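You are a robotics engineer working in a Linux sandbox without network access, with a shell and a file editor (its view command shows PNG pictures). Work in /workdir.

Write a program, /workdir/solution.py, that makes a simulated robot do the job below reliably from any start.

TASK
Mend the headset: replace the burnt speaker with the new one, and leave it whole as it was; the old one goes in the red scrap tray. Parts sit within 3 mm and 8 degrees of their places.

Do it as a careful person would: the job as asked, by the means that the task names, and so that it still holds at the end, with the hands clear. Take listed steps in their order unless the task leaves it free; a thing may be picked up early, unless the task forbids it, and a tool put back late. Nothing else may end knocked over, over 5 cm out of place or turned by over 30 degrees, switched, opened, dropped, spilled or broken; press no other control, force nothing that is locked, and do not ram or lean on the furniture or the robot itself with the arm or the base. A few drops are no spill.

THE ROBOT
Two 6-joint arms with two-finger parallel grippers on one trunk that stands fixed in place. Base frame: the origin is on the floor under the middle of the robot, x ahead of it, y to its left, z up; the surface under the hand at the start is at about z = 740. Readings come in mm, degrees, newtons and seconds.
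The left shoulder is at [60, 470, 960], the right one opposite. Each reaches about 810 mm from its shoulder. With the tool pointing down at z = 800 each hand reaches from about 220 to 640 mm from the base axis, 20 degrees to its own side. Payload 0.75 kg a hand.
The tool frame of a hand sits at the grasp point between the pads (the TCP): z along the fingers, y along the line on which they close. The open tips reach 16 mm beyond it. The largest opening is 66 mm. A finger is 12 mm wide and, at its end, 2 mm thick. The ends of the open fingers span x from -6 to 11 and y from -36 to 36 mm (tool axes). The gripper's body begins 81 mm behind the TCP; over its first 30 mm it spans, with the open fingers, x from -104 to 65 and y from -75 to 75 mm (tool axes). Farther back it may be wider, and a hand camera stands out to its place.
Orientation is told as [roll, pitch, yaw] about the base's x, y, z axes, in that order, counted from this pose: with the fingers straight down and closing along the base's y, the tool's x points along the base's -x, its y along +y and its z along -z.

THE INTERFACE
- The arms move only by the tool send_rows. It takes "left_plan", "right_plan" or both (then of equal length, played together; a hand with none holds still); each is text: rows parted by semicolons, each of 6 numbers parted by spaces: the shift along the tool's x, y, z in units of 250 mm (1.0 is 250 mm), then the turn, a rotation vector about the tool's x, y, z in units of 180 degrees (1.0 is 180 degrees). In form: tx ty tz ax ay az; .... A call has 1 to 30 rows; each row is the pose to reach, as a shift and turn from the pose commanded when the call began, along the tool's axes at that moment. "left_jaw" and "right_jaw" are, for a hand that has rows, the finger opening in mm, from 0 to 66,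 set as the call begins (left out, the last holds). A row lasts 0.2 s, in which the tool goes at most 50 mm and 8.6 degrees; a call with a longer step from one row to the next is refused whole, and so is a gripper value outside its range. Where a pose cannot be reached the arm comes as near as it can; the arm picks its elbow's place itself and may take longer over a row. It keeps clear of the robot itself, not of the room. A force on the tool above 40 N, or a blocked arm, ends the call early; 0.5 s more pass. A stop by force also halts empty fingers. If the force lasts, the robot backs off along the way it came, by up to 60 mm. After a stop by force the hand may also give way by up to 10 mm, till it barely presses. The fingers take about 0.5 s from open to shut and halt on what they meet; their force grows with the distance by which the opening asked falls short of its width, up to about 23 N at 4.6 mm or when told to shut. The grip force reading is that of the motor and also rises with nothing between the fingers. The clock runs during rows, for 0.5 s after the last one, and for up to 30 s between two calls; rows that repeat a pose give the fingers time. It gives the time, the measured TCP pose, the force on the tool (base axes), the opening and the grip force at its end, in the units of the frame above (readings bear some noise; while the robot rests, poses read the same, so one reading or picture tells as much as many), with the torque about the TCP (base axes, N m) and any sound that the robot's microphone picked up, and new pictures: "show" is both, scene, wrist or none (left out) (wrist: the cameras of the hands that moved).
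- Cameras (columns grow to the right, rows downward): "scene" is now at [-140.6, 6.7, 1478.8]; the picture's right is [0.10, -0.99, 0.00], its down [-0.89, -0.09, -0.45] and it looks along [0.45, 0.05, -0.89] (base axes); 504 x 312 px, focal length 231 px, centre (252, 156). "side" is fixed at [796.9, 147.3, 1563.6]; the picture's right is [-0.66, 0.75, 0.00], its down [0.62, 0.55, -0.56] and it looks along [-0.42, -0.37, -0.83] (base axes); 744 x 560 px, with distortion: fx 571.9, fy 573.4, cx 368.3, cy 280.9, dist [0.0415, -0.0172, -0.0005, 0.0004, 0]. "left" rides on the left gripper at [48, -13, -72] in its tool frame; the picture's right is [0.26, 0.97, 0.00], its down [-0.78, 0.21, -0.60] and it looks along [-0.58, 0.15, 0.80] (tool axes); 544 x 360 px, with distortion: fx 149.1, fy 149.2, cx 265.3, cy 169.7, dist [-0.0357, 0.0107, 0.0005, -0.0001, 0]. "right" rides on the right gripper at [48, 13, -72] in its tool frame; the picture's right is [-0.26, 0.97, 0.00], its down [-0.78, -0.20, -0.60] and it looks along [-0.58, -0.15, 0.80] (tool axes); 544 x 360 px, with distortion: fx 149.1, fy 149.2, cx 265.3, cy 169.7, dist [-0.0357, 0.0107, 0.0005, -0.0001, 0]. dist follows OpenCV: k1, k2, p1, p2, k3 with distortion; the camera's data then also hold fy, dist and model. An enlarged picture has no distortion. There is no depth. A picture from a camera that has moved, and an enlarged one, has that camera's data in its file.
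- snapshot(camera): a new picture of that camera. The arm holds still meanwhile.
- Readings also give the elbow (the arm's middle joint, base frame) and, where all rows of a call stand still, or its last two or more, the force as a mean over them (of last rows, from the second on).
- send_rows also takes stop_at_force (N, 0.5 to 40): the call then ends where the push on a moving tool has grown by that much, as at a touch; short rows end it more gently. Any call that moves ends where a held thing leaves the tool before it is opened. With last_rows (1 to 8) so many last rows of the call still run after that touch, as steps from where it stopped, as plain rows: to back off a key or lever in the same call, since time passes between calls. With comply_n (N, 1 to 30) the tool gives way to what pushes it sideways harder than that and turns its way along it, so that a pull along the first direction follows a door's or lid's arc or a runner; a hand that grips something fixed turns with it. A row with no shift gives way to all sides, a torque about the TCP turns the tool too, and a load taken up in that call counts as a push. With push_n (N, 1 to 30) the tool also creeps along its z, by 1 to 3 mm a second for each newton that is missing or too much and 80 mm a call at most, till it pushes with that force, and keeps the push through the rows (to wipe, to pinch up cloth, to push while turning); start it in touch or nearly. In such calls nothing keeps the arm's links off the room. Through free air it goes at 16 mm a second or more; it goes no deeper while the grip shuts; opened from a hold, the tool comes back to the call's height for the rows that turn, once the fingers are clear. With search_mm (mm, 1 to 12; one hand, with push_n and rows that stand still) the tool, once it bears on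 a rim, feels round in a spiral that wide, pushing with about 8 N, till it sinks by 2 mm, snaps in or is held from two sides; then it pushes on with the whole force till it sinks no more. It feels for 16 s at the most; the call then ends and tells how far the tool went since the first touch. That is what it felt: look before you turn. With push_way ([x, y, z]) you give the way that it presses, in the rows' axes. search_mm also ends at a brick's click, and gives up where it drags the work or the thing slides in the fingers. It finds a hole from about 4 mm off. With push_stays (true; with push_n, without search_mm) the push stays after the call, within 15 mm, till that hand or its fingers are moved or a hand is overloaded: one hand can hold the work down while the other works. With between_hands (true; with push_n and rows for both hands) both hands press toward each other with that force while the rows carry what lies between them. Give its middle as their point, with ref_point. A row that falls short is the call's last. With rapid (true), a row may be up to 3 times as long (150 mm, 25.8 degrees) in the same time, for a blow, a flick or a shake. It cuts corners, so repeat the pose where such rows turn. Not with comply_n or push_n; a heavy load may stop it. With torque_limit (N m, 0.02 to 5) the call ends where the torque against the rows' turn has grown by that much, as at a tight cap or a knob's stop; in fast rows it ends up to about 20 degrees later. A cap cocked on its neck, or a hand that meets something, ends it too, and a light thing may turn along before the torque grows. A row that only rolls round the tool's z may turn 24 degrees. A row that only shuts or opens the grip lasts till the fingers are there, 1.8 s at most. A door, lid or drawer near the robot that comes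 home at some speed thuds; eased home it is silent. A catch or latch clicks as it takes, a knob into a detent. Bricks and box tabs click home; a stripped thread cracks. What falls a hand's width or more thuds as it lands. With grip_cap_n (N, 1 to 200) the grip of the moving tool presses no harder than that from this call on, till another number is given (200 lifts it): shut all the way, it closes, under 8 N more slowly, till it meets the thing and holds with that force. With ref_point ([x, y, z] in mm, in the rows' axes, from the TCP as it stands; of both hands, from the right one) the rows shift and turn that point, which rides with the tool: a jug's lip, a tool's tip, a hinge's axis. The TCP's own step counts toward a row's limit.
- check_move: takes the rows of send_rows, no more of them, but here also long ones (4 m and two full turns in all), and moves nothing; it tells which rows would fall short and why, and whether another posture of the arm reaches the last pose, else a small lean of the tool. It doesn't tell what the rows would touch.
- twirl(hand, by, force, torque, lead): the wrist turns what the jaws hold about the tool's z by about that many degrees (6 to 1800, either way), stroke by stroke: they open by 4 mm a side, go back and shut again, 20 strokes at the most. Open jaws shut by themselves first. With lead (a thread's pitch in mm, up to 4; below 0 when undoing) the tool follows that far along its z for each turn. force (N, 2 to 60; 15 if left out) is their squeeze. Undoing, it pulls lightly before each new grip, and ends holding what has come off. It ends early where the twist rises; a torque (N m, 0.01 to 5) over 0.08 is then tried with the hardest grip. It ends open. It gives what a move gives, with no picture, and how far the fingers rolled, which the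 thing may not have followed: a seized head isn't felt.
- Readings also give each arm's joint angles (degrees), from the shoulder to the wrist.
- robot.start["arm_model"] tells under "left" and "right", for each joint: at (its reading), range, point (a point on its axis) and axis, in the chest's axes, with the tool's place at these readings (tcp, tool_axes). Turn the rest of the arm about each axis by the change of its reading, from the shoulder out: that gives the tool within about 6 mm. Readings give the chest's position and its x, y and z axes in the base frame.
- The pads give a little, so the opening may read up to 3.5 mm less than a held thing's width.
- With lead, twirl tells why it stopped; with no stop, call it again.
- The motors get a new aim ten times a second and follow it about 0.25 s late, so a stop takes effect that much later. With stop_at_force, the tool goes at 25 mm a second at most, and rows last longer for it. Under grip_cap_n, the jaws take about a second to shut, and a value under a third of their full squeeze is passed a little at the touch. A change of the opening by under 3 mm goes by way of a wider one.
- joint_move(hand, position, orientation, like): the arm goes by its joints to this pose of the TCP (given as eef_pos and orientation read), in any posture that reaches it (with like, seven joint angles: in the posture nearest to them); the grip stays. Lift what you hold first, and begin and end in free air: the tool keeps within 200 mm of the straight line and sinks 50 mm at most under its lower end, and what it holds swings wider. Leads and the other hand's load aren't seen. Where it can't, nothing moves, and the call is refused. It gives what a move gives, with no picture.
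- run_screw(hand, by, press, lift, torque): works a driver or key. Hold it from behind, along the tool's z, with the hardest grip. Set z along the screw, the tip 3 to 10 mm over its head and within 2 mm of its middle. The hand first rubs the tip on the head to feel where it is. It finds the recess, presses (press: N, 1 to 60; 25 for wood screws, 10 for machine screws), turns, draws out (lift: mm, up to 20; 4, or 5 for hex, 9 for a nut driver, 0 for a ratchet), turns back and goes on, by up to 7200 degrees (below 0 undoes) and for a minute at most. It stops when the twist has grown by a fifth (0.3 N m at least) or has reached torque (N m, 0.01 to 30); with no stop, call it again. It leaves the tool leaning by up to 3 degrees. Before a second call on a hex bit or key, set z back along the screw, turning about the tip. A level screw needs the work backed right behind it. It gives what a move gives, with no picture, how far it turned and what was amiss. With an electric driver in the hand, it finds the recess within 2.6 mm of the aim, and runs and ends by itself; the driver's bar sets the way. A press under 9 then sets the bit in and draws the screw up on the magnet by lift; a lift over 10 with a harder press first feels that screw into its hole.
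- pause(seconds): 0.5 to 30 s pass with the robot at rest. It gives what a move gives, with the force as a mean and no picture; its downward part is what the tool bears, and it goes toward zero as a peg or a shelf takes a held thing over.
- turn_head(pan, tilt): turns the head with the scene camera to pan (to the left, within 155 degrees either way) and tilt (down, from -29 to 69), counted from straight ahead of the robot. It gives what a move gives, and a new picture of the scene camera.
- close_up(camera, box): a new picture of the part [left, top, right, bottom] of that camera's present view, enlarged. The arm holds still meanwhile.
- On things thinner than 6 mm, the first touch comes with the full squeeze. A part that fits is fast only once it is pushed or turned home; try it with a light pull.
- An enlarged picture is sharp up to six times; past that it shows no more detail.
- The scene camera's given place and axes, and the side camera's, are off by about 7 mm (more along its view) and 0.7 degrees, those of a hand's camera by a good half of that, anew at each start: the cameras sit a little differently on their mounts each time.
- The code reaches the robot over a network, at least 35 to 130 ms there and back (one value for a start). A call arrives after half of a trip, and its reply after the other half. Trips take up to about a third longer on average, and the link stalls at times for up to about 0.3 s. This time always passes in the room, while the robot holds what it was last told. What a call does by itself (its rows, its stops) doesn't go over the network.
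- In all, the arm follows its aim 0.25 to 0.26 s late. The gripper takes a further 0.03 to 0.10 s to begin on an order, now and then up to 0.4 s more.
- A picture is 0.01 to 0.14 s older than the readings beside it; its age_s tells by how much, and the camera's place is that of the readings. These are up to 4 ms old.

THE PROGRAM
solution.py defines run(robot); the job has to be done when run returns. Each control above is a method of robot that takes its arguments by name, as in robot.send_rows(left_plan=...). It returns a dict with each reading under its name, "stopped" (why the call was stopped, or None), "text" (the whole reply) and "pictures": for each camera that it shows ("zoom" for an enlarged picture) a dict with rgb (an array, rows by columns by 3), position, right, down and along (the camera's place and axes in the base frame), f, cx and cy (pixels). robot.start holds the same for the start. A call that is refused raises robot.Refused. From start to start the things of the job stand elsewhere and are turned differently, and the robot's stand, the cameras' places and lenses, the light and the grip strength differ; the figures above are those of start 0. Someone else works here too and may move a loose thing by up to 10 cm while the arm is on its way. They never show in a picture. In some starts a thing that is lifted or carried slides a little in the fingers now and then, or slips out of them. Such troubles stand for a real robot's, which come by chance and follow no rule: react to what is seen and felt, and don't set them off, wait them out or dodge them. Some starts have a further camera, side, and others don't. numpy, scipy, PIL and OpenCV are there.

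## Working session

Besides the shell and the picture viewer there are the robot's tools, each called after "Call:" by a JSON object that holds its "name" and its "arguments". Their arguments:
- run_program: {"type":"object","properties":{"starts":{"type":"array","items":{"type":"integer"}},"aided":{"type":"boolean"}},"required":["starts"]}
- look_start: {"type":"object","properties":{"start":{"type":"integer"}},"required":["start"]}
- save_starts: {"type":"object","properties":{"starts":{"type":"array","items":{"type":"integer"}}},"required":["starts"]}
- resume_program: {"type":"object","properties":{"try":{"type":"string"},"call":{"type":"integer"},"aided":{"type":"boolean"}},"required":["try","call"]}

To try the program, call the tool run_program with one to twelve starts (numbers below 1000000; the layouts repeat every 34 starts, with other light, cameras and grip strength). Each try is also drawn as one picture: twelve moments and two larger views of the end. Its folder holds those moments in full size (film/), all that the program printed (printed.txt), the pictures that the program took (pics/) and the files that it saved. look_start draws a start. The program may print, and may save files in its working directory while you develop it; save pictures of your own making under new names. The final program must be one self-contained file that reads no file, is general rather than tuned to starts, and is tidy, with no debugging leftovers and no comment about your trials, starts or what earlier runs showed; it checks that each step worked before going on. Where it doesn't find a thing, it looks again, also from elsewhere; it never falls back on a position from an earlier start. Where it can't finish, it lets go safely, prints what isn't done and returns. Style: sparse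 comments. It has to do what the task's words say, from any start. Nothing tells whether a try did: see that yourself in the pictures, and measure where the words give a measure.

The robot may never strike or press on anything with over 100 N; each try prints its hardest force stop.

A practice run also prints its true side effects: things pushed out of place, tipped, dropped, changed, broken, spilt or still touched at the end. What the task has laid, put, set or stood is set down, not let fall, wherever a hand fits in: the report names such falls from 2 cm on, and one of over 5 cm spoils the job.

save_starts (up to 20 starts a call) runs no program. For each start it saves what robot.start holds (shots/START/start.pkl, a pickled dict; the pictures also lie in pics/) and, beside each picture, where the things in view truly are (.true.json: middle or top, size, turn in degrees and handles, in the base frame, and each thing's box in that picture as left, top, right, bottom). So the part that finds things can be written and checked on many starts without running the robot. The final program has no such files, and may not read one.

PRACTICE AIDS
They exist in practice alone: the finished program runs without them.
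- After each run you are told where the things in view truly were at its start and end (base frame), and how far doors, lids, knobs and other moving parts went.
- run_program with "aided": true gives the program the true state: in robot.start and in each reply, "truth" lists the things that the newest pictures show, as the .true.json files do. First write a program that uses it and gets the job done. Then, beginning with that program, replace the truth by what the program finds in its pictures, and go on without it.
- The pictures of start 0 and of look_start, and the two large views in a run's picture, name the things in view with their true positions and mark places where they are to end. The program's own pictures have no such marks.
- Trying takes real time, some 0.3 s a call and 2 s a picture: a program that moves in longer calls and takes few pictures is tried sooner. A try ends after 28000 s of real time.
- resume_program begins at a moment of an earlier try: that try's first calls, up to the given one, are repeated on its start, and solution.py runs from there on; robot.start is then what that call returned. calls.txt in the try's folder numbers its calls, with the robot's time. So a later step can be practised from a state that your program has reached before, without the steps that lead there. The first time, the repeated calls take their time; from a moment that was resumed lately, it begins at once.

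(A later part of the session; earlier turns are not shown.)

Call:
{"name": "run_program", "arguments": {"starts": [2,5], "aided": true}}

```text
start 2: the program ran to its end; ended at 232 s after 267 calls; force stops 0; side effects: none; picture: runs/038_start2/film.png
truly, at the start (base frame, mm): new speaker middle [324.0, -85.0, 758.0], turned -99.0 degrees; red dust screen middle [423.0, 20.0, 777.0], turned -90.0 degrees; black ear pad middle [423.0, 20.0, 780.0], turned -90.0 degrees; scrap top [312.0, -232.0, 755.0], turned -158.0 degrees; red scrap tray middle [312.0, -232.0, 760.0], turned -158.0 degrees; black headset middle [482.0, -49.0, 772.0], turned -90.0 degrees; blue project board middle [452.0, 2.0, 765.0], turned -90.0 degrees
truly, at the end (base frame, mm): new speaker middle [324.0, -85.0, 758.0], turned -99.0 degrees; orange gasket middle [423.0, 21.0, 776.0], turned -91.0 degrees; blue speaker plate middle [423.0, 21.0, 775.0], turned -90.0 degrees; white pin middle [446.0, -3.0, 771.0], turned -90.0 degrees; white pin middle [557.0, 117.0, 762.0], turned -30.0 degrees; white pin middle [557.0, 77.0, 762.0], turned -84.0 degrees; white pin middle [557.0, 197.0, 762.0], turned -21.0 degrees; red dust screen middle [462.0, 122.0, 755.0], turned -90.0 degrees; black ear pad middle [363.0, 122.0, 764.0], turned -91.0 degrees; burnt speaker middle [423.0, 21.0, 770.0], turned -91.0 degrees; scrap top [312.0, -232.0, 755.0], turned -158.0 degrees; red scrap tray middle [312.0, -232.0, 760.0], turned -158.0 degrees; blue t-shirt middle [619.0, 464.0, 773.0]; green t-shirt middle [619.0, -472.0, 773.0]; cream basket middle [632.0, 470.0, 770.0], turned -90.0 degrees; yellow basket middle [632.0, -466.0, 770.0], turned -90.0 degrees
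Stopped: no hand gets at the pin. Not done: pull the pins; take off the plate; take off the gasket; put the burnt speaker in the tray; fit the new speaker; fit the gasket; fit the plate; fit the pin; fit the pin; fit the pin; fit the pin; fit the dust screen; fit the ear pad.

start 5: the program ran to its end; ended at 199 s after 195 calls; force stops 0; side effects: none; picture: runs/038_start5/film.png
truly, at the start (base frame, mm): new speaker middle [393.0, -309.0, 749.0], turned 56.0 degrees; red dust screen middle [423.0, 20.0, 777.0], turned -90.0 degrees; black ear pad middle [423.0, 20.0, 780.0], turned -90.0 degrees; scrap top [487.0, -238.0, 755.0], turned -90.0 degrees; blue project board middle [452.0, 2.0, 765.0], turned -90.0 degrees; black headset middle [482.0, -49.0, 772.0], turned -90.0 degrees; red scrap tray middle [487.0, -238.0, 760.0], turned -90.0 degrees; headset leaflet middle [734.0, -15.0, 873.0], turned -92.0 degrees
truly, at the end (base frame, mm): new speaker middle [393.0, -310.0, 749.0], turned 56.0 degrees; blue speaker plate middle [423.0, 20.0, 775.0], turned -90.0 degrees; white pin middle [322.0, 55.0, 755.0], turned 20.0 degrees; white pin middle [400.0, -3.0, 771.0], turned -90.0 degrees; red dust screen middle [463.0, 122.0, 755.0], turned -87.0 degrees; black ear pad middle [364.0, 123.0, 764.0], turned -91.0 degrees; scrap top [487.0, -238.0, 755.0], turned -90.0 degrees; blue project board middle [452.0, 2.0, 765.0], turned -90.0 degrees; black headset middle [482.0, -49.0, 773.0], turned -90.0 degrees; red scrap tray middle [487.0, -238.0, 760.0], turned -90.0 degrees; green t-shirt middle [620.0, -472.0, 773.0]; yellow basket middle [632.0, -466.0, 770.0], turned -90.0 degrees; headset leaflet middle [734.0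, -15.0, 873.0], turned -92.0 degrees
Stopped: the pin does not go into the rack. Not done: pull the pins; take off the plate; take off the gasket; put the burnt speaker in the tray; fit the new speaker; fit the gasket; fit the plate; fit the pin; fit the pin; fit the pin; fit the pin; fit the dust screen; fit the ear pad.
/workdir/src/f_job.py", line 526, in let_go
    self.withdraw()
    ~~~~~~~~~~~~~^^
  File "/workdir/src/f_job.py", line 168, in withdraw
    hand.go(*compose(inverse(hand.board), Pose(vec(300, side * 430, 930), tool(-15 * side))))
    ~~~~~~~^^^^^^^^^^^^^^^^^^^^^^^^^^^^^^^^^^^^^^^^^^^^^^^^^^^^^^^^^^^^^^^^^^^^^^^^^^^^^^^^^^
  File "/workdir/devrun.py", line 43, in g
    try: r=f(self,*a,**k)
           ~^^^^^^^^^^^^^
  File "/workdir/src/c_hand.py", line 149, in go
    raise Trouble('the %s arm cannot reach %s' % (self.side, p.round()))
S.Trouble: the left arm cannot reach [-130.  399.  930.]
```

```bash
cd /workdir; sed -n '14,260p' runs/038_start2/dev.txt | cut -c1-150
```

```text
   4.8  PICK ['ear pad']
   4.8   plan left cost 0.7 yaw -20 lean 4 turn 0 off [12.3 33.8 2.2] goal [-61.0 102.0 764.0]
  12.8   l go [2.0 45.4 880.0] miss [-2.6 -1.0 -4.5]  
  14.2   grip 66 -> 65.9
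  15.8   grip 40 -> 40.1
  17.4   grip 18 -> 18.0
  17.4   calib True [48.6 -12.6 -94.4]
  19.1   l go [2.0 45.4 860.0] miss [0.3 0.8 -0.5]  
  19.1   look #3 (211, 267) jump [-2.5 4.9 2.6]
  21.6   l go [12.3 33.8 806.3] miss [-0.1 0.7 -0.6]  
  22.4   l go [12.3 33.8 803.0] miss [-0.3 -0.2 -1.0]  
  23.9   grip 32 -> 31.9
  23.9   look #4 (83, 97) jump [0.2 0.6 -0.7]
  23.9   zoom #5 call 20
  23.9     fit PAD [-0.5 -1.4 780.5] t[0.7 -0.6] y0.0 d [-0.5 -1.4 0.5] q0.58
  23.9   measure True [-0.5 -1.4 780.5] t[0.0 0.0] y0.0 TRUE [0 0 780] t0 y-90.0
  26.0   l go [11.8 32.4 797.5] miss [0.2 1.2 -0.2]  
  26.7   l go [11.8 32.4 797.5] miss [-0.0 -0.5 -0.2]  
  27.5   l go [11.8 32.4 792.5] miss [-0.5 -0.3 0.3] f0.0 
  28.3   l go [11.8 32.4 787.6] miss [0.5 -1.1 0.4] f0.0 
  29.0   l go [11.8 32.4 782.8] miss [-0.4 0.2 -0.9] f0.0 
  29.0   lowered, short -0.9
  31.6   grip 0 -> 15.7
  31.6   work 1
  32.4    l go [10.9 32.5 783.5] miss [0.0 0.1 -1.2] f-1.0 F[-0 1 -4]
  33.1    l go [10.9 32.5 784.2] miss [-0.1 -0.0 -1.5] f-2.2 F[2 -3 -2]
  33.9    l go [10.9 32.5 784.5] miss [-0.1 0.1 -1.4] f-3.7 F[1 -1 -5]
  34.6    l go [10.9 32.5 784.9] miss [0.1 -0.2 -0.8] f-5.1 F[1 -2 -5]
  35.4    l go [10.9 32.5 785.8] miss [0.2 -0.2 -0.7] f-5.9 F[4 -6 -6]
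  36.2    !!  heard: pop
  36.2    l go [10.9 32.5 786.9] miss [3.0 -3.0 7.1] f-6.6 F[-1 0 -2]
  36.9    l go [10.9 32.5 794.0] miss [-0.6 0.7 -1.6] f0.0 
  36.9   work -> True
  37.7   l go [10.3 33.1 797.4] miss [0.2 0.3 -2.1]  
  37.7  SET_DOWN
  38.5   l go [10.5 33.4 808.5] miss [0.4 -0.6 -0.7]  
  40.0   l go [-49.6 135.9 808.5] miss [0.7 -1.3 3.6]  
  40.9   l go [-49.6 135.9 777.2] miss [-0.4 0.7 1.1]  
  40.9   look #6 (164, 190) jump [-0.7 0.1 0.2]
  40.9   zoom #7 call 39
  40.9     fit PAD [-63.7 104.1 777.5] t[1.5 2.3] y-0.3 d [1.6 0.7 -0.5] q0.68
  40.9     fit PAD [-63.7 104.2 777.6] t[1.7 2.5] y-0.3 d [1.7 0.7 -0.6] q0.66
  40.9   held True [0.9 -35.1 0.7] [-63.7 104.1 777.5] t[1.5 2.3] y-0.3 TRUE [-62 104 775] t1 y-91.0
  42.1   l go [-48.1 134.6 773.0] miss [0.2 -0.5 0.7] f0.0 
  43.0   l go [-48.1 134.6 767.7] miss [-0.9 0.9 -0.9] f0.0 
  43.7   l go [-48.1 134.6 762.5] miss [-0.5 0.6 3.7] f0.0 
  43.7   lowered, short 3.7
  45.3   grip 29 -> 29.5
  46.8   l go [-47.5 134.1 767.9] miss [1.2 -1.5 1.5]  
  47.6   l go [-47.5 134.1 785.9] miss [0.1 0.3 -0.7]  
  47.6   zoom #8 call 47
  47.6     fit PAD [-60.9 101.9 764.7] t[0.1 -0.8] y-0.0 d [0.5 -0.6 -1.0] q0.55
  47.6     fit PAD [-61.6 102.4 765.7] t[0.5 1.0] y0.0 d [-0.2 -0.2 1.7] q0.57
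  47.6   measure True [-61.6 102.4 765.7] t[0.5 1.0] y0.0 TRUE [-60 102 764] t0 y-91.0
  47.6 === CARRY dust screen call 47
  47.6  PICK ['dust screen']
  47.6   plan left cost 1.8 yaw -70 lean 8 turn 0 off [0.0 0.0 -1.3] goal [39.0 102.0 754.5]
  48.9   l go [-47.5 134.2 794.7] miss [-0.2 0.2 0.0]  
  50.5   l go [-0.3 -1.3 794.7] miss [-0.9 1.8 -3.3]  
  51.3   l go [-0.3 -1.3 791.0] miss [-0.3 0.6 0.6]  
  52.8   grip 66 -> 66.1
  52.8   look #9 (185, 210) jump [-0.3 -0.1 -0.3]
  52.8   zoom #10 call 53
  52.8     fit PLATE [-0.8 -0.3 777.1] t[1.3 0.5] y-0.5 d [-0.4 1.0 3.6] q0.97
  52.8     fit SCREEN [-0.6 -0.7 779.8] t[1.0 0.4] y-0.5 d [0.2 -0.3 -1.3] q0.93
  52.8   measure True [-0.6 -0.7 779.8] t[1.3 0.5] y-0.5 TRUE [0 0 779] t1 y-91.0
  54.0   l go [-0.6 -0.7 787.3] miss [-0.7 -0.1 -0.9]  
  54.8   l go [-0.6 -0.7 782.4] miss [0.8 -1.0 -0.3] f0.0 
  55.5   l go [-0.6 -0.7 778.5] miss [-1.3 1.8 -4.0] f0.0 
  55.5   lowered, short -4.0
  56.3   l go [-0.6 -0.7 778.5] miss [0.7 -0.7 -1.0]  
  57.1   l go [-0.6 -0.7 778.5] miss [-0.9 1.3 -2.2]  
  57.8   l go [-0.6 -0.7 778.5] miss [-0.1 -0.3 1.2]  
  60.4   grip 0 -> 54.2
  60.4   work 1
  61.1    l go [-0.3 -1.4 782.3] miss [-0.1 0.0 -1.6] f-1.0 F[1 -2 -1]
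  61.9    l go [-0.3 -1.4 782.6] miss [-0.1 -0.1 -1.5] f-2.6 F[3 -3 -1]
  62.7    !!  heard: pop
  62.7    l go [-0.3 -1.4 782.8] miss [0.5 -0.6 2.9] f-4.1 F[-0 0 -2]
  63.4    l go [-0.3 -1.4 785.7] miss [0.7 -0.9 1.7] f0.0 
  63.4   work -> True
  64.9   l go [0.4 -2.4 792.3] miss [-1.1 0.8 -2.0]  
  64.9  SET_DOWN
  65.7   l go [-0.7 -1.5 802.1] miss [-0.1 0.1 -0.2]  
  66.9   l go [39.3 101.3 802.1] miss [2.6 2.4 2.7]  
  67.8   l go [39.3 101.3 767.3] miss [-1.7 -1.1 0.4]  
  67.8   look #11 (95, 154) jump [0.3 0.2 -0.6]
  67.8   zoom #12 call 71
  67.8     fit SCREEN [37.4 100.0 765.9] t[-0.1 -0.3] y-0.4 d [-1.3 0.3 -0.3] q0.99
  67.8     fit SCREEN [37.4 100.0 765.9] t[-0.1 -0.3] y-0.3 d [-1.3 0.3 -0.3] q0.99
  67.8   held True [-0.4 0.3 0.3] [37.4 100.0 765.9] t[-0.1 -0.3] y-0.4 TRUE [38 101 765] t0 y-90.0
  68.9   l go [38.6 102.3 759.5] miss [-1.2 -0.4 -0.3] f0.0 
  69.7   l go [38.6 102.3 752.8] miss [0.5 -1.0 2.2] f0.0 
  69.7   lowered, short 2.2
  71.4   grip 63 -> 62.9
  73.0   l go [38.6 102.1 758.3] miss [-0.4 -0.1 -1.1]  
  73.7   l go [38.6 102.1 770.6] miss [0.9 -1.2 0.7]  
  73.7   zoom #13 call 78
  73.7     fit SCREEN [39.0 101.7 755.3] t[0.5 0.3] y0.0 d [-0.4 0.8 0.6] q1.00
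  73.7     fit SCREEN [39.0 101.7 755.3] t[0.5 0.3] y0.0 d [-0.4 0.8 0.8] q1.00
  73.7   measure True [39.0 101.7 755.3] t[0.5 0.3] y0.0 TRUE [39 102 755] t0 y-90.0
  73.7 === CARRY pin call 78
  73.7  PICK ['pin']
  73.7   plan left cost 4.9 yaw -120 lean 19 turn 60 off [0.8 1.2 3.7] goal [134.4 96.3 763.0]
  83.1   l go [39.4 101.4 808.2] miss [-0.1 -1.1 0.8]  
  84.5   l go [23.2 23.8 808.2] miss [-0.6 1.2 -2.5]  
  85.3   l go [23.2 23.8 793.6] miss [0.1 0.0 0.7]  
  88.3   grip 18 -> 18.1
  88.3   look #14 (54, 122) jump [-0.3 -0.2 0.3]
  88.3   zoom #15 call 84
  88.3     fit PLATE [0.4 -1.1 776.6] t[1.0 0.4] y-0.2 d [1.2 -0.8 -0.5] q0.99
  88.3     fit PIN[:2] [23.6 22.6 773.4] t[0.0 0.5] y-0.2 d [0.2 0.7 0.1] q0.83
  88.3   measure True [23.6 22.6 773.4] t[1.0 0.4] y-0.2 TRUE [23 23 771] t1 y-90.0
  90.6   l go [24.4 23.9 787.0] miss [-0.1 -0.6 0.9]  
  91.4   l go [24.4 23.9 787.0] miss [-0.0 -0.6 0.9]  
  92.2   l go [24.4 23.9 782.5] miss [-1.1 0.7 -2.0] f0.0 
  92.9   l go [24.4 23.9 777.1] miss [-1.6 0.5 -1.7] f0.0 
  92.9   lowered, short -1.7
  92.9   zoom #16 call 89
  92.9     fit PLATE [0.2 -0.9 776.4] t[0.8 0.4] y-0.3 d [-0.2 0.2 -0.2] q1.00
  92.9     fit PIN[:2] [23.4 22.8 773.2] t[-0.1 0.5] y-0.3 d [0.2 0.8 0.1] q0.88
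  92.9   measure True [23.4 22.8 773.2] t[0.8 0.4] y-0.3 TRUE [23 23 771] t1 y-90.0
  94.0   l go [24.2 24.1 776.9] miss [1.7 -2.2 2.4]  
  94.8   l go [24.2 24.1 776.9] miss [0.3 -0.5 0.1]  
  97.1   grip 0 -> 7.7
  97.1   work 1
  97.9    l go [24.3 23.7 779.3] miss [-0.1 0.1 -1.3] f-1.0 F[6 -6 -1]
  98.6    l go [24.3 23.7 779.8] miss [-0.2 -0.1 -0.7] f-2.3 F[2 -0 -2]
  99.4    l go [24.3 23.7 780.9] miss [-0.2 -0.1 -1.4] f-3.0 F[1 -2 -5]
 100.1    l go [24.3 23.7 781.3] miss [-0.2 -0.3 -1.5] f-4.4 F[2 -3 -4]
 100.9    l go [24.3 23.7 781.6] miss [-0.4 -0.3 -0.8] f-5.9 F[1 -1 -6]
 101.6    l go [24.3 23.7 782.6] miss [-0.4 -0.3 -0.4] f-6.7 F[0 -2 -7]
 102.4    l go [24.3 23.7 784.0] miss [-0.3 -0.3 -1.4] f-7.1 F[2 -3 -6]
 103.1    l go [24.3 23.7 784.4] miss [-0.3 -0.5 -1.3] f-8.5 F[3 -3 -8]
 103.9    l go [24.3 23.7 784.9] miss [-0.2 -0.5 -1.5] f-9.9 F[7 -6 -8]
 104.7    l go [24.3 23.7 785.2] miss [-0.4 -0.4 -1.1] f-11.3 F[5 -4 -8]
 105.4    l go [24.3 23.7 785.8] miss [-0.2 -0.5 -0.3] f-12.5 F[0 -1 -9]
 106.2    l go [24.3 23.7 787.3] miss [-0.1 -0.6 -1.4] f-12.8 F[5 -3 -9]
 106.9    !!  heard: pop
 106.9    l go [24.3 23.7 787.8] miss [0.5 -1.1 5.5] f-14.1 F[0 -0 -4]
 107.7    l go [24.3 23.7 793.2] miss [2.7 -2.5 11.7] f0.0 
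 107.7   work -> True
 109.2   l go [27.0 21.2 809.9] miss [-0.6 0.4 -1.4]  
 109.2  INSERT
 110.7   l go [133.9 97.5 809.9] miss [0.7 2.5 -0.8]  
 111.5   l go [133.9 97.5 792.8] miss [-0.4 -0.4 0.9]  
 111.5   look #17 (110, 135) jump [0.3 1.4 0.6]
 111.5   zoom #18 call 112
 111.5     fit PIN [135.4 96.2 789.1] t[2.1 -0.3] y60.0 d [-1.2 0.4 0.9] q0.62
 111.5     fit PIN [136.2 95.1 787.8] t[4.5 0.6] y60.2 d [-2.0 0.6 2.6] q0.64
 111.5   held True [-0.9 0.2 5.4] [135.4 96.2 789.1] t[2.1 -0.3] y60.0 TRUE [135 97 787] t0 y-30.0
 111.5     fit RACK_TOP [133.7 116.6 765.2] t[-0.0 -0.2] y-0.0 d [-0.7 0.3 1.9] q0.83
 112.9   l go [132.3 98.9 782.1] miss [-0.8 -1.4 -0.2]  
 113.7   l go [132.3 98.9 782.1] miss [0.2 -0.2 -0.7]  
 114.5   l go [132.3 98.9 782.1] miss [0.4 -0.4 0.8]  
 114.5   zoom #19 call 116
 114.5     fit PIN [134.4 95.9 778.1] t[-0.8 0.1] y60.0 d [-0.3 0.1 0.4] q0.75
 114.5     fit PIN [133.9 96.6 778.4] t[5.6 3.3] y60.0 d [0.4 0.0 -0.1] q0.68
 114.5   held True [-1.1 0.2 5.8] [134.4 95.9 778.1] t[-0.8 0.1] y60.0 TRUE [134 97 776] t2 y-30.0
 114.5     fit RACK_TOP [133.5 116.6 765.6] t[0.1 0.0] y-0.1 d [-0.2 0.0 0.4] q0.82
 115.7   l go [131.7 99.2 782.8] miss [-0.3 1.1 -0.1]  
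 116.5   l go [131.7 99.2 782.8] miss [-0.5 -0.1 -0.1]  
 117.3   l go [131.7 99.2 782.8] miss [0.4 0.1 -0.2]  
 117.3   zoom #20 call 120
 117.3     fit PIN [134.0 96.8 777.4] t[2.1 0.5] y60.2 d [0.0 0.0 0.3] q0.68
 117.3     fit PIN [134.8 95.7 776.3] t[4.9 1.7] y60.3 d [-0.9 0.2 1.8] q0.66
 117.3   held True [-1.1 0.3 6.0] [134.0 96.8 777.4] t[2.1 0.5] y60.2 TRUE [134 98 776] t1 y-30.0
 117.3     fit RACK_TOP [133.3 116.8 765.7] t[0.2 0.2] y-0.1 d [-0.2 0.3 0.1] q0.84
 118.5   l go [131.4 99.7 783.0] miss [-0.1 0.1 -0.3]  
 118.5   zoom #21 call 122
 118.5     fit PIN [134.1 96.2 777.0] t[2.2 0.8] y60.0 d [-0.6 0.1 1.0] q0.67
 118.5     fit PIN [134.8 95.2 776.0] t[2.6 1.5] y59.8 d [-1.5 0.2 2.4] q0.71
 118.5   held True [-1.8 0.4 7.1] [134.1 96.2 777.0] t[2.2 0.8] y60.0 TRUE [133 98 776] t3 y-30.0
 118.5     fit RACK_TOP [133.6 116.7 765.9] t[0.4 0.3] y0.1 d [0.3 -0.1 0.1] q0.83
 119.8   l go [131.2 100.5 783.6] miss [-0.7 -0.1 0.3]  
 120.5   l go [131.2 100.5 783.6] miss [1.0 -1.1 0.6]  
 121.3   l go [131.2 100.5 783.6] miss [-0.4 -0.5 -0.2]  
 122.1   l go [131.2 100.5 780.2] miss [-0.3 0.2 -0.2] f0.0 
 122.8   l go [131.2 100.5 777.0] miss [0.9 0.4 1.4] f0.0 
 123.6   l go [131.2 100.5 773.8] miss [0.7 -1.0 1.9] f0.0 
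 124.4   l go [131.2 100.5 770.6] miss [0.8 -0.9 2.6] f0.0 
 124.4   lowered, short 2.6
 125.9   grip 15 -> 14.6
 127.4   l go [132.1 100.5 777.1] miss [0.5 0.7 1.0]  
 128.2   l go [132.1 100.5 789.9] miss [1.1 -0.2 0.3]  
 128.2  look #22 (105, 135) jump [0.1 0.2 0.2]
 128.2  zoom #23 call 135
 128.2    fit PIN[:2] [134.2 96.4 764.3] t[-0.3 2.4] y0.1 d [0.6 -0.3 -1.1] q0.66
 128.2    fit RACK_TOP [133.4 116.9 765.7] t[0.5 0.2] y0.3 d [-0.2 0.1 -0.2] q0.85
 128.2  SEATED True [134.2 96.4 764.3] t[-0.3 2.4] y0.1 TRUE [134 97 762] t0 y-30.0 cup [0.1 -0.8 770.4] t[0.8 0.4] y-0.3
 128.2 === CARRY pin call 135
 128.2  PICK ['pin']
 128.2   plan left cost 1.7 yaw -50 lean 23 turn 0 off [0.0 -0.1 3.7] goal [133.7 56.9 764.9]
 130.2   l go [133.4 100.5 798.0] miss [-1.3 0.1 -1.4]  
 131.2   l go [58.2 55.1 798.0] miss [-4.0 -3.7 0.7]  
 132.2   l go [-22.7 22.2 798.0] miss [-0.5 -0.7 1.6]  
 133.1   l go [-22.7 22.2 793.0] miss [1.9 3.0 -1.0]  
 134.4   grip 18 -> 17.6
 134.4   look #24 (152, 241) jump [-1.0 1.2 -1.4]
 134.4   zoom #25 call 142
 134.4     fit PLATE [-1.2 0.1 776.8] t[0.8 -0.2] y-0.1 d [-1.4 1.0 0.4] q0.93
 134.4     fit PIN[:2] [-24.4 23.7 773.9] t[0.4 0.6] y-0.1 d [-0.2 0.6 0.3] q0.91
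 134.4   measure True [-24.4 23.7 773.9] t[0.8 -0.2] y-0.1 TRUE [-23 24 772] t2 y-90.0
 135.6   l go [-24.4 23.7 787.4] miss [1.3 1.8 -0.5]  
 136.4   l go [-24.4 23.7 787.4] miss [0.5 0.0 0.0]  
 137.2   l go [-24.4 23.7 782.5] miss [-0.2 -0.7 -0.1] f0.0 
 138.0   l go [-24.4 23.7 777.6] miss [-0.3 -0.4 0.2] f0.0 
 138.0   lowered, short 0.2
 138.0   zoom #26 call 147
 138.0     fit PLATE [-1.5 0.0 776.8] t[0.9 -0.2] y-0.0 d [-0.3 -0.1 0.0] q0.99
 138.0     fit PIN[:2] [-24.6 23.6 773.8] t[0.4 0.1] y-0.0 d [-0.1 0.5 0.2] q0.88
 138.0   measure True [-24.6 23.6 773.8] t[0.9 -0.2] y-0.0 TRUE [-23 24 772] t2 y-90.0
 140.6   grip 0 -> 7.4
 140.6   work 1
 141.4    l go [-24.7 23.2 779.0] miss [-0.1 -0.1 -0.6] f-1.0 F[1 -1 -4]
 142.1    l go [-24.7 23.2 780.2] miss [-0.2 -0.3 -0.2] f-1.6 F[1 -2 -4]
 142.9    l go [-24.7 23.2 781.8] miss [-0.4 -0.7 -0.2] f-1.8 F[-0 -1 -4]
 143.6    l go [-24.7 23.2 783.4] miss [-0.3 -0.5 -1.1] f-2.0 F[1 -1 -4]
 144.4    l go [-24.7 23.2 784.1] miss [-0.1 -0.4 -0.4] f-3.1 F[1 -0 -3]
 145.1    l go [-24.7 23.2 785.5] miss [-0.3 -0.7 -1.1] f-3.5 F[2 -4 -6]
 145.9    l go [-24.7 23.2 786.2] miss [-0.3 -0.7 -1.1] f-4.6 F[3 -3 -6]
 146.7    l go [-24.7 23.2 786.9] miss [-0.1 -1.0 -1.0] f-5.7 F[1 -1 -7]
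 147.4    l go [-24.7 23.2 787.8] miss [-0.1 -1.0 -0.8] f-6.7 F[-1 1 -8]
 148.2    l go [-24.7 23.2 788.7] miss [0.0 -1.5 0.0] f-7.5 F[2 -1 -8]
 148.9    !!  heard: pop
 148.9    l go [-24.7 23.2 790.5] miss [4.1 -4.6 11.4] f-7.5 F[0 0 -2]
 149.7    l go [-24.7 23.2 801.9] miss [1.7 -2.4 2.2] f0.0 
 149.7   work -> True
 150.5   l go [-23.0 20.9 809.1] miss [-0.4 -1.5 0.9]  
 150.5  INSERT
 151.6   l go [58.4 29.1 809.3] miss [1.9 3.6 -1.6]  
 152.7   l go [133.6 56.5 809.3] miss [0.7 1.9 -1.1]  
 153.4   l go [133.6 56.5 793.7] miss [-3.0 -1.9 -2.5]  
 153.4   look #27 (120, 134) jump [0.3 -0.1 1.3]
 153.4   zoom #28 call 166
 153.4     fit PIN [130.6 55.2 788.1] t[6.0 4.6] y-0.5 d [0.6 -0.2 0.2] q0.67
 153.4     fit PIN [131.4 54.5 787.1] t[8.7 7.4] y-0.7 d [-0.1 0.0 1.7] q0.76
 153.4   held True [2.1 0.1 3.2] [130.6 55.2 788.1] t[6.0 4.6] y-0.5 TRUE [131 55 785] t10 y-86.0
 153.4     fit RACK_TOP [133.4 116.5 765.7] t[0.6 -0.4] y0.6 d [-0.1 -0.4 0.1] q0.92
 155.1   l go [134.0 56.3 781.1] miss [-1.1 -1.0 -0.6]  
 155.9   l go [134.0 56.3 781.1] miss [0.1 -1.4 1.2]  
 156.7   l go [134.0 56.3 781.1] miss [-0.4 -0.3 0.4]  
 156.7   zoom #29 call 170
 156.7     fit PIN [133.9 56.2 777.0] t[3.8 2.5] y-0.8 d [-0.1 0.1 0.6] q0.65
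 156.7     fit PIN [134.9 55.3 776.1] t[5.1 3.9] y-1.0 d [-0.7 0.2 2.0] q0.71
 156.7   held True [2.0 0.2 3.8] [133.9 56.2 777.0] t[3.8 2.5] y-0.8 TRUE [134 57 775] t5 y-85.0
 156.7     fit RACK_TOP [133.0 115.7 765.1] t[0.8 -0.6] y0.8 d [-0.3 -0.8 -0.6] q0.89
```

```bash
cd /workdir; sed -n '261,500p' runs/038_start2/dev.txt | grep -v ' l go .*f-' | cut -c1-150 | tail -n +1 | grep -v 'zoom #' | head -130
```

```text
 157.9   l go [133.4 56.0 780.8] miss [-0.4 -0.0 -0.9]  
 158.7   l go [133.4 56.0 780.8] miss [-0.6 0.1 0.3]  
 159.5   l go [133.4 56.0 780.8] miss [1.8 -0.6 2.4]  
 159.5     fit PIN [136.3 54.7 778.7] t[1.3 -0.1] y-0.2 d [-0.2 0.1 0.6] q0.65
 159.5     fit PIN [137.1 53.9 778.0] t[2.5 1.0] y-0.3 d [-0.8 0.3 1.9] q0.69
 159.5   held True [1.8 0.3 4.4] [136.3 54.7 778.7] t[1.3 -0.1] y-0.2 TRUE [136 56 777] t1 y-84.0
 159.5     fit RACK_TOP [133.1 115.1 765.2] t[0.8 -0.7] y0.9 d [0.0 -0.7 0.1] q0.88
 160.8   l go [133.0 55.8 781.2] miss [-0.5 0.2 -1.9]  
 161.5   l go [133.0 55.8 781.2] miss [0.1 1.0 -0.8]  
 162.3   l go [133.0 55.8 781.2] miss [0.2 0.1 0.7]  
 162.3     fit PIN [134.6 54.9 776.8] t[1.3 -0.2] y-0.3 d [-0.2 0.1 0.3] q0.63
 162.3     fit PIN [135.4 54.2 776.2] t[2.7 0.8] y-0.2 d [-0.7 0.2 1.4] q0.66
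 162.3   held True [1.6 0.3 4.8] [134.6 54.9 776.8] t[1.3 -0.2] y-0.3 TRUE [135 57 775] t1 y-84.0
 162.3     fit RACK_TOP [133.0 114.8 764.8] t[0.7 -0.8] y0.9 d [-0.1 -0.3 -0.3] q0.86
 163.4   l go [132.6 55.7 781.0] miss [-0.5 1.0 -0.8]  
 164.2   l go [132.6 55.7 781.0] miss [-0.9 0.4 -1.7]  
 165.0   l go [132.6 55.7 781.0] miss [0.9 -1.8 1.8]  
 165.7   l go [132.6 55.7 779.2] miss [-0.0 0.1 1.0] f0.0 
 166.5   l go [132.6 55.7 775.5] miss [0.4 0.1 0.2] f0.0 
 167.3   l go [132.6 55.7 771.8] miss [0.2 0.6 0.5] f0.0 
 168.0   l go [132.6 55.7 768.0] miss [0.5 -0.3 1.2] f0.0 
 168.0   lowered, short 1.2
 169.6   grip 15 -> 14.6
 171.1   l go [133.8 54.6 774.7] miss [-1.2 -0.4 -1.3]  
 171.9   l go [133.8 54.6 787.5] miss [0.5 -1.0 1.4]  
 171.9  look #32 (94, 126) jump [0.3 1.3 -0.4]
 171.9    fit PIN[:2] [133.2 57.2 764.9] t[1.5 2.8] y0.9 d [-0.7 2.4 1.1] q0.79
 171.9    fit RACK_TOP [133.4 115.8 764.6] t[0.8 -0.9] y0.8 d [0.5 1.0 -0.2] q0.99
 171.9  SEATED True [133.2 57.2 764.9] t[1.5 2.8] y0.9 TRUE [134 57 762] t0 y-84.0 cup [-1.5 0.1 770.8] t[0.9 -0.2] y-0.0
 171.9 === CARRY pin call 191
 171.9  PICK ['pin']
 171.9   plan left cost 7.0 yaw -130 lean 15 turn 70 off [-1.9 -2.4 3.7] goal [132.6 175.8 765.2]
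 174.5   l go [134.3 57.0 809.1] miss [0.2 -1.4 1.0]  
 175.8   l go [56.1 -1.7 809.1] miss [-1.0 -0.1 -0.5]  
 177.1   l go [-26.4 -25.3 809.1] miss [-0.1 -0.7 0.5]  
 177.8   l go [-26.4 -25.3 792.4] miss [1.1 2.0 -0.7]  
 179.2   grip 18 -> 17.6
 179.2   look #34 (92, 124) jump [-1.4 -0.8 -1.2]
 179.2     fit PLATE [0.4 -0.6 776.8] t[1.2 -0.0] y-0.3 d [1.9 -0.6 0.0] q0.99
 179.2     fit PIN[:2] [-23.0 -23.1 773.2] t[0.1 0.5] y-0.3 d [-0.2 0.3 0.4] q0.82
 179.2   measure True [-23.0 -23.1 773.2] t[1.2 -0.0] y-0.3 TRUE [-23 -23 771] t1 y-90.0
 180.4   l go [-24.9 -25.5 786.8] miss [0.8 0.2 -0.4]  
 181.2   l go [-24.9 -25.5 786.8] miss [0.4 0.7 -0.7]  
 182.0   l go [-24.9 -25.5 786.8] miss [0.4 0.8 -0.4]  
 182.8   l go [-24.9 -25.5 781.6] miss [0.7 0.4 1.0] f0.0 
 183.5   l go [-24.9 -25.5 776.8] miss [-0.1 -0.4 1.1] f0.0 
 183.5   lowered, short 1.1
 183.5     fit PLATE [0.4 -0.8 776.9] t[1.2 -0.1] y-0.3 d [0.0 -0.2 0.1] q0.99
 183.5     fit PIN[:2] [-22.9 -23.3 773.3] t[-0.4 0.9] y-0.3 d [-0.2 0.3 0.4] q0.75
 183.5   measure True [-22.9 -23.3 773.3] t[1.2 -0.1] y-0.3 TRUE [-23 -23 771] t1 y-90.0
 184.6   l go [-24.9 -25.6 776.9] miss [0.2 -0.2 1.0]  
 186.8   grip 0 -> 7.4
 186.8   work 1
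 194.5    !!  heard: pop
 195.3    l go [-24.6 -26.0 794.1] miss [-0.6 0.1 1.7] f0.0 
 195.3   work -> True
 196.0   l go [-25.2 -25.9 800.8] miss [-0.1 -0.1 -0.2]  
 196.0  INSERT
 196.8   l go [-25.4 -26.0 810.2] miss [0.2 -0.9 0.3]  
 197.9   l go [68.8 63.4 810.2] miss [4.5 5.6 0.6]  
 198.9   l go [134.5 173.2 810.2] miss [1.1 1.8 1.5]  
 199.7   l go [134.5 173.2 794.7] miss [-2.1 -2.6 -0.9]  
 199.7   look #37 (60, 92) jump [1.4 1.7 0.2]
 199.7     fit PIN [132.9 173.4 788.5] t[0.5 -1.8] y69.3 d [-1.2 0.7 1.7] q0.80
 199.7     fit PIN [133.3 173.0 787.9] t[0.7 -1.5] y69.2 d [-1.5 0.8 2.3] q0.81
 199.7   held True [3.0 0.2 4.6] [132.9 173.4 788.5] t[0.5 -1.8] y69.3 TRUE [133 173 786] t1 y-22.0
 199.7     fit RACK_TOP [134.1 117.5 765.0] t[0.3 -0.5] y0.1 d [0.7 1.7 0.4] q0.80
 201.0   l go [134.6 176.0 782.8] miss [-1.2 -2.1 -0.5]  
 201.8   l go [134.6 176.0 782.8] miss [-1.2 -1.8 0.1]  
 202.5   l go [134.6 176.0 782.8] miss [-0.0 -0.3 0.9]  
 202.5     fit PIN [134.2 177.2 777.9] t[0.6 -0.2] y69.3 d [-0.3 0.1 0.5] q0.81
 202.5     fit PIN [134.4 177.0 777.7] t[0.6 -0.1] y69.3 d [-0.4 0.1 0.8] q0.83
 202.5   held True [2.7 0.3 5.1] [134.2 177.2 777.9] t[0.6 -0.2] y69.3 TRUE [134 177 776] t1 y-22.0
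 202.5     fit RACK_TOP [134.0 117.7 765.5] t[0.1 -0.2] y0.0 d [-0.1 0.3 0.4] q0.85
 203.5   l go [134.3 176.6 783.4] miss [-0.2 -0.8 0.1]  
 204.3   l go [134.3 176.6 783.4] miss [0.8 0.6 -0.3]  
 205.1   l go [134.3 176.6 783.4] miss [0.7 1.0 0.3]  
 205.1     fit PIN [134.8 178.9 778.1] t[-0.2 0.4] y69.7 d [-0.0 -0.0 0.1] q0.85
 205.1     fit PIN [134.8 178.8 778.0] t[-0.1 0.4] y69.7 d [-0.1 -0.0 0.3] q0.86
 205.1   held True [2.7 0.3 5.2] [134.8 178.9 778.1] t[-0.2 0.4] y69.7 TRUE [134 179 776] t1 y-22.0
 205.1     fit RACK_TOP [134.0 117.8 765.8] t[-0.2 0.0] y-0.1 d [-0.0 0.0 0.3] q0.86
 206.1   l go [134.4 176.7 783.6] miss [-0.7 -0.2 -0.3]  
 206.9   l go [134.4 176.7 783.6] miss [0.5 -0.6 0.1]  
 207.7   l go [134.4 176.7 783.6] miss [0.4 -0.5 0.1]  
 207.7     fit PIN [134.7 177.4 778.1] t[-0.1 -0.6] y69.8 d [-0.1 0.1 0.1] q0.81
 207.7     fit PIN [134.8 177.2 777.9] t[-0.1 -0.6] y69.8 d [-0.2 0.1 0.3] q0.80
 207.7   held True [2.6 0.3 5.3] [134.7 177.4 778.1] t[-0.1 -0.6] y69.8 TRUE [134 178 776] t0 y-22.0
 207.7     fit RACK_TOP [133.8 117.8 766.2] t[-0.3 0.2] y-0.1 d [-0.2 0.0 0.4] q0.83
 208.6   l go [134.2 176.8 783.9] miss [-1.0 0.3 0.1]  
 209.4   l go [134.2 176.8 783.9] miss [0.4 1.2 -0.1]  
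 210.2   l go [134.2 176.8 783.9] miss [-0.6 -0.2 0.5]  
 211.0   l go [134.2 176.8 781.1] miss [-0.4 -0.8 -0.3] f0.0 
 211.7   l go [134.2 176.8 777.7] miss [0.4 -0.2 0.4] f0.0 
 212.5   l go [134.2 176.8 774.3] miss [0.4 -0.8 1.0] f0.0 
 213.3   l go [134.2 176.8 770.9] miss [0.3 -0.7 1.1] f0.0 
 213.3   lowered, short 1.1
 214.6   grip 15 -> 15.5
 216.1   l go [134.1 176.9 775.2] miss [0.1 -0.7 -0.8]  
 216.9   l go [134.1 176.9 788.0] miss [0.6 -0.0 0.5]  
 216.9  look #42 (58, 88) jump [-0.1 0.2 -0.4]
 216.9    fit PIN[:2] [131.4 181.1 772.3] t[-5.1 0.4] y-0.2 d [-2.6 3.3 6.7] q0.36
 216.9    fit RACK_TOP [133.7 117.7 765.5] t[-0.4 0.3] y-0.1 d [-0.1 -0.1 -0.7] q1.00
 216.9  SEATED False [131.4 181.1 772.3] t[-5.1 0.4] y-0.2 TRUE [134 177 762] t0 y-21.0 cup [0.4 -0.6 770.9] t[1.2 -0.1] y-0.3
 216.9  PICK ['pin']
 216.9   plan left cost 0.5 yaw -39 lean 19 turn 0 off [1.2 -0.6 3.8] goal [133.9 177.7 764.9]
 218.8   l go [134.6 177.0 797.4] miss [-0.4 -0.6 1.1]  
 219.8   l go [132.6 180.5 797.4] miss [-0.3 -0.0 0.9]  
 220.6   l go [132.6 180.5 792.1] miss [-0.5 -0.0 -0.5]  
 221.9   grip 18 -> 18.8
 221.9   look #44 (86, 125) jump [-0.0 0.3 -0.1]
 221.9     fit PIN [133.4 176.8 765.5] t[-5.2 0.8] y-0.1 d [2.0 -4.4 -6.7] q0.47
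 221.9     fit PIN [134.9 187.5 763.5] t[1.0 -0.0] y-0.2 d [3.5 6.4 3.0] q0.45
 221.9   measure False [131.4 181.1 772.3] t[-5.1 0.4] y-0.2 TRUE [134 177 762] t0 y-21.0
 221.9   raised Lost 
 224.0  grip 60 -> 59.6
 225.6  l go [131.8 181.6 825.0] miss [0.2 -0.2 0.2]  
 225.6  LOCATE ['pin']
 225.6   look #46 (110, 114) jump [-0.2 0.0 0.4]
 225.6     search [140 183 759]0.67 [26 41 767]0.65 [118 118 763]0.48 [122 97 755]0.47
 225.6     fit PIN [141.5 182.9 758.2] t[-11.3 -13.7] y-1.0 d [1.5 -0.2 -0.6] q0.35
 225.6     fit PIN [137.0 186.7 763.1] t[2.3 -0.6] y-0.2 d [-2.9 3.5 2.6] q0.51
 225.6     fit PIN [21.5 43.0 766.3] t[9.5 -3.8] y-0.4 d [-4.7 1.6 -0.4] q0.35
 225.6     fit PIN [17.7 36.8 761.5] t[9.4 -1.4] y-0.2 d [-8.5 -4.6 1.0] q0.39
 225.6     fit PIN [122.3 115.6 769.0] t[-0.9 0.3] y-0.2 d [4.8 -2.6 6.1] q0.22
 225.6     fit PIN [123.4 113.0 766.4] t[-2.0 0.4] y-0.2 d [5.9 -5.2 5.9] q0.18
 228.3   l go [132.2 181.3 850.0] miss [-0.5 -0.2 0.0]  
 230.1   l go [-118.2 406.2 930.0] miss [2.5 -0.6 5.5]  
 230.1     search [32 -25 760]0.86 [31 -26 761]0.86 [77 -142 760]0.68 [77 -142 760]0.68
 230.1     fit PIN [33.1 -25.6 759.7] t[-3.6 -10.0] y-0.3 d [1.1 -0.1 -0.0] q0.85
 230.1     fit PIN [32.8 -25.6 760.2] t[-3.5 -10.2] y-0.2 d [0.7 -0.1 -0.3] q0.85
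```

```bash
cd /workdir; grep -n -E "CARRY|!!|raised|SEATED|held|plan|lowered|measure" runs/038_start5/dev.txt | cut -c1-150 | head -90
```

```text
13:   5.4 === CARRY ear pad call 6
15:   5.4   plan left cost 0.7 yaw -20 lean 4 turn 0 off [12.3 33.8 2.2] goal [-61.0 102.0 764.0]
29:  25.7   measure True [-1.0 -1.1 781.8] t[0.0 0.0] y0.0 TRUE [0 0 780] t0 y-90.0
34:  30.7   lowered, short -0.4
40:  37.2    !!  heard: pop
53:  42.5   held True [-0.2 -35.5 0.5] [-60.3 104.1 775.2] t[-0.6 0.5] y0.3 TRUE [-59 105 773] t1 y-91.0
56:  45.2   lowered, short 3.3
63:  49.5   measure True [-60.0 102.2 765.9] t[0.3 -2.4] y-0.0 TRUE [-59 103 764] t0 y-91.0
64:  49.5 === CARRY dust screen call 43
66:  49.5   plan left cost 1.8 yaw -70 lean 8 turn 0 off [0.0 0.0 -1.3] goal [39.0 102.0 754.5]
75:  55.3   measure True [-0.6 -0.7 779.2] t[1.1 0.4] y-3.2 TRUE [0 0 778] t1 y-90.0
80:  59.5   lowered, short 2.0
85:  64.8    !!  heard: pop
98:  69.6   held True [-1.6 0.2 -2.2] [38.2 100.4 767.2] t[-0.4 -0.1] y-0.3 TRUE [38 101 766] t1 y-87.0
102:  73.7   lowered, short 2.6
109:  78.0   measure True [39.8 100.9 756.2] t[0.3 0.3] y-0.0 TRUE [40 102 755] t0 y-87.0
110:  78.0 === CARRY pin call 72
112:  78.0   plan left cost 5.9 yaw -120 lean 19 turn 70 off [0.8 1.2 3.7] goal [134.4 96.3 763.0]
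121:  94.1   measure True [23.5 22.4 771.1] t[0.3 0.2] y-0.5 TRUE [23 24 769] t0 y-90.0
127:  99.4   lowered, short 0.2
131:  99.4   measure True [23.3 22.7 770.6] t[0.2 0.0] y-0.0 TRUE [23 24 769] t0 y-90.0
147: 114.9    !!  heard: pop
159: 119.3   held True [-0.1 -0.2 4.9] [135.5 95.1 790.3] t[-1.1 1.9] y66.5 TRUE [136 96 787] t3 y-22.0
167: 122.8   held True [-1.4 0.1 7.1] [135.2 95.3 776.2] t[3.9 4.2] y66.6 TRUE [134 98 775] t1 y-22.0
175: 126.2   held True [-1.9 0.2 8.3] [134.0 95.4 778.0] t[0.7 1.0] y66.6 TRUE [132 98 777] t5 y-22.0
183: 129.5   held True [-2.4 0.4 9.0] [134.6 95.9 777.8] t[-0.6 0.0] y66.4 TRUE [132 99 778] t7 y-22.0
191: 135.4   lowered, short 7.7
196: 137.2   held True [-1.3 0.4 8.2] [133.1 97.4 778.6] t[3.4 1.3] y67.0 TRUE [131 100 778] t1 y-21.0
204: 140.9   held True [-1.8 0.5 8.8] [134.3 95.1 777.5] t[2.4 2.5] y67.4 TRUE [131 99 777] t3 y-21.0
211: 143.3   held True [-1.6 0.5 8.2] [133.5 96.5 778.8] t[-0.6 -0.4] y67.3 TRUE [131 100 778] t7 y-21.0
216: 146.6   lowered, short 7.1
221: 148.4   held True [-1.6 0.7 8.6] [135.5 94.3 780.2] t[-1.3 0.7] y66.5 TRUE [132 98 779] t7 y-21.0
229: 151.6   held True [-1.8 0.5 8.7] [134.1 95.6 778.6] t[1.3 -1.1] y67.3 TRUE [131 99 778] t7 y-21.0
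236: 154.1   held True [-1.6 0.5 8.3] [133.7 97.0 777.9] t[-0.3 -0.9] y67.2 TRUE [131 101 777] t7 y-21.0
244: 157.3   held True [-1.7 0.5 8.6] [134.4 94.8 779.4] t[0.3 -0.4] y66.9 TRUE [131 99 778] t7 y-21.0
252: 163.1   lowered, short 7.9
257: 165.1   held True [-1.2 0.5 8.0] [132.9 97.4 778.3] t[2.7 1.9] y67.2 TRUE [130 101 777] t4 y-21.0
264: 167.6   held True [-1.2 0.5 7.9] [134.3 96.4 778.4] t[-0.3 -0.1] y67.4 TRUE [132 101 777] t7 y-20.0
272: 170.7   held True [-1.2 0.6 8.0] [134.8 95.0 779.2] t[-0.3 -0.2] y67.6 TRUE [132 99 778] t8 y-20.0
280: 173.9   held True [-1.3 0.6 8.1] [134.4 95.3 779.4] t[0.1 -0.1] y67.8 TRUE [131 100 778] t7 y-20.0
288: 179.8   lowered, short 8.8
290: 181.6   raised Trouble the pin does not go into the rack
291: 181.6  raised Trouble the pin does not go into the rack
303: 188.2  held True [0.7 0.6 5.1] [-103.3 46.0 771.7] t[1.6 5.9] y66.2 TRUE [-104 50 771] t0 y-19.0
306: 191.1  lowered, short 2.6
315: 195.5  measure True [-102.1 32.6 756.5] t[1.2 -39.5] y67.4 TRUE [-101 35 755] t90 y20.0
```

```bash
cd /workdir; cat sh2.py; python3 sh2.py 3 544 runs/038_start2:15,16,19,23,29,33,40,43,45
```

```text
from dev import *
cols=int(sys.argv[1]); w=int(sys.argv[2]); ims=[];tags=[]
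for a in sys.argv[3:]:
    r,ks=a.split(':'); ks=[int(k) for k in ks.split(',')]
    for v in views(r,lambda d:d['k'] in ks):
        ims.append(255*(v['view'].rgb.clip(0,255)/255)**.8); tags.append(f"{r}:{v['k']} {v['tag']}")
sheet(ims,cols,w,tags=tags)
```

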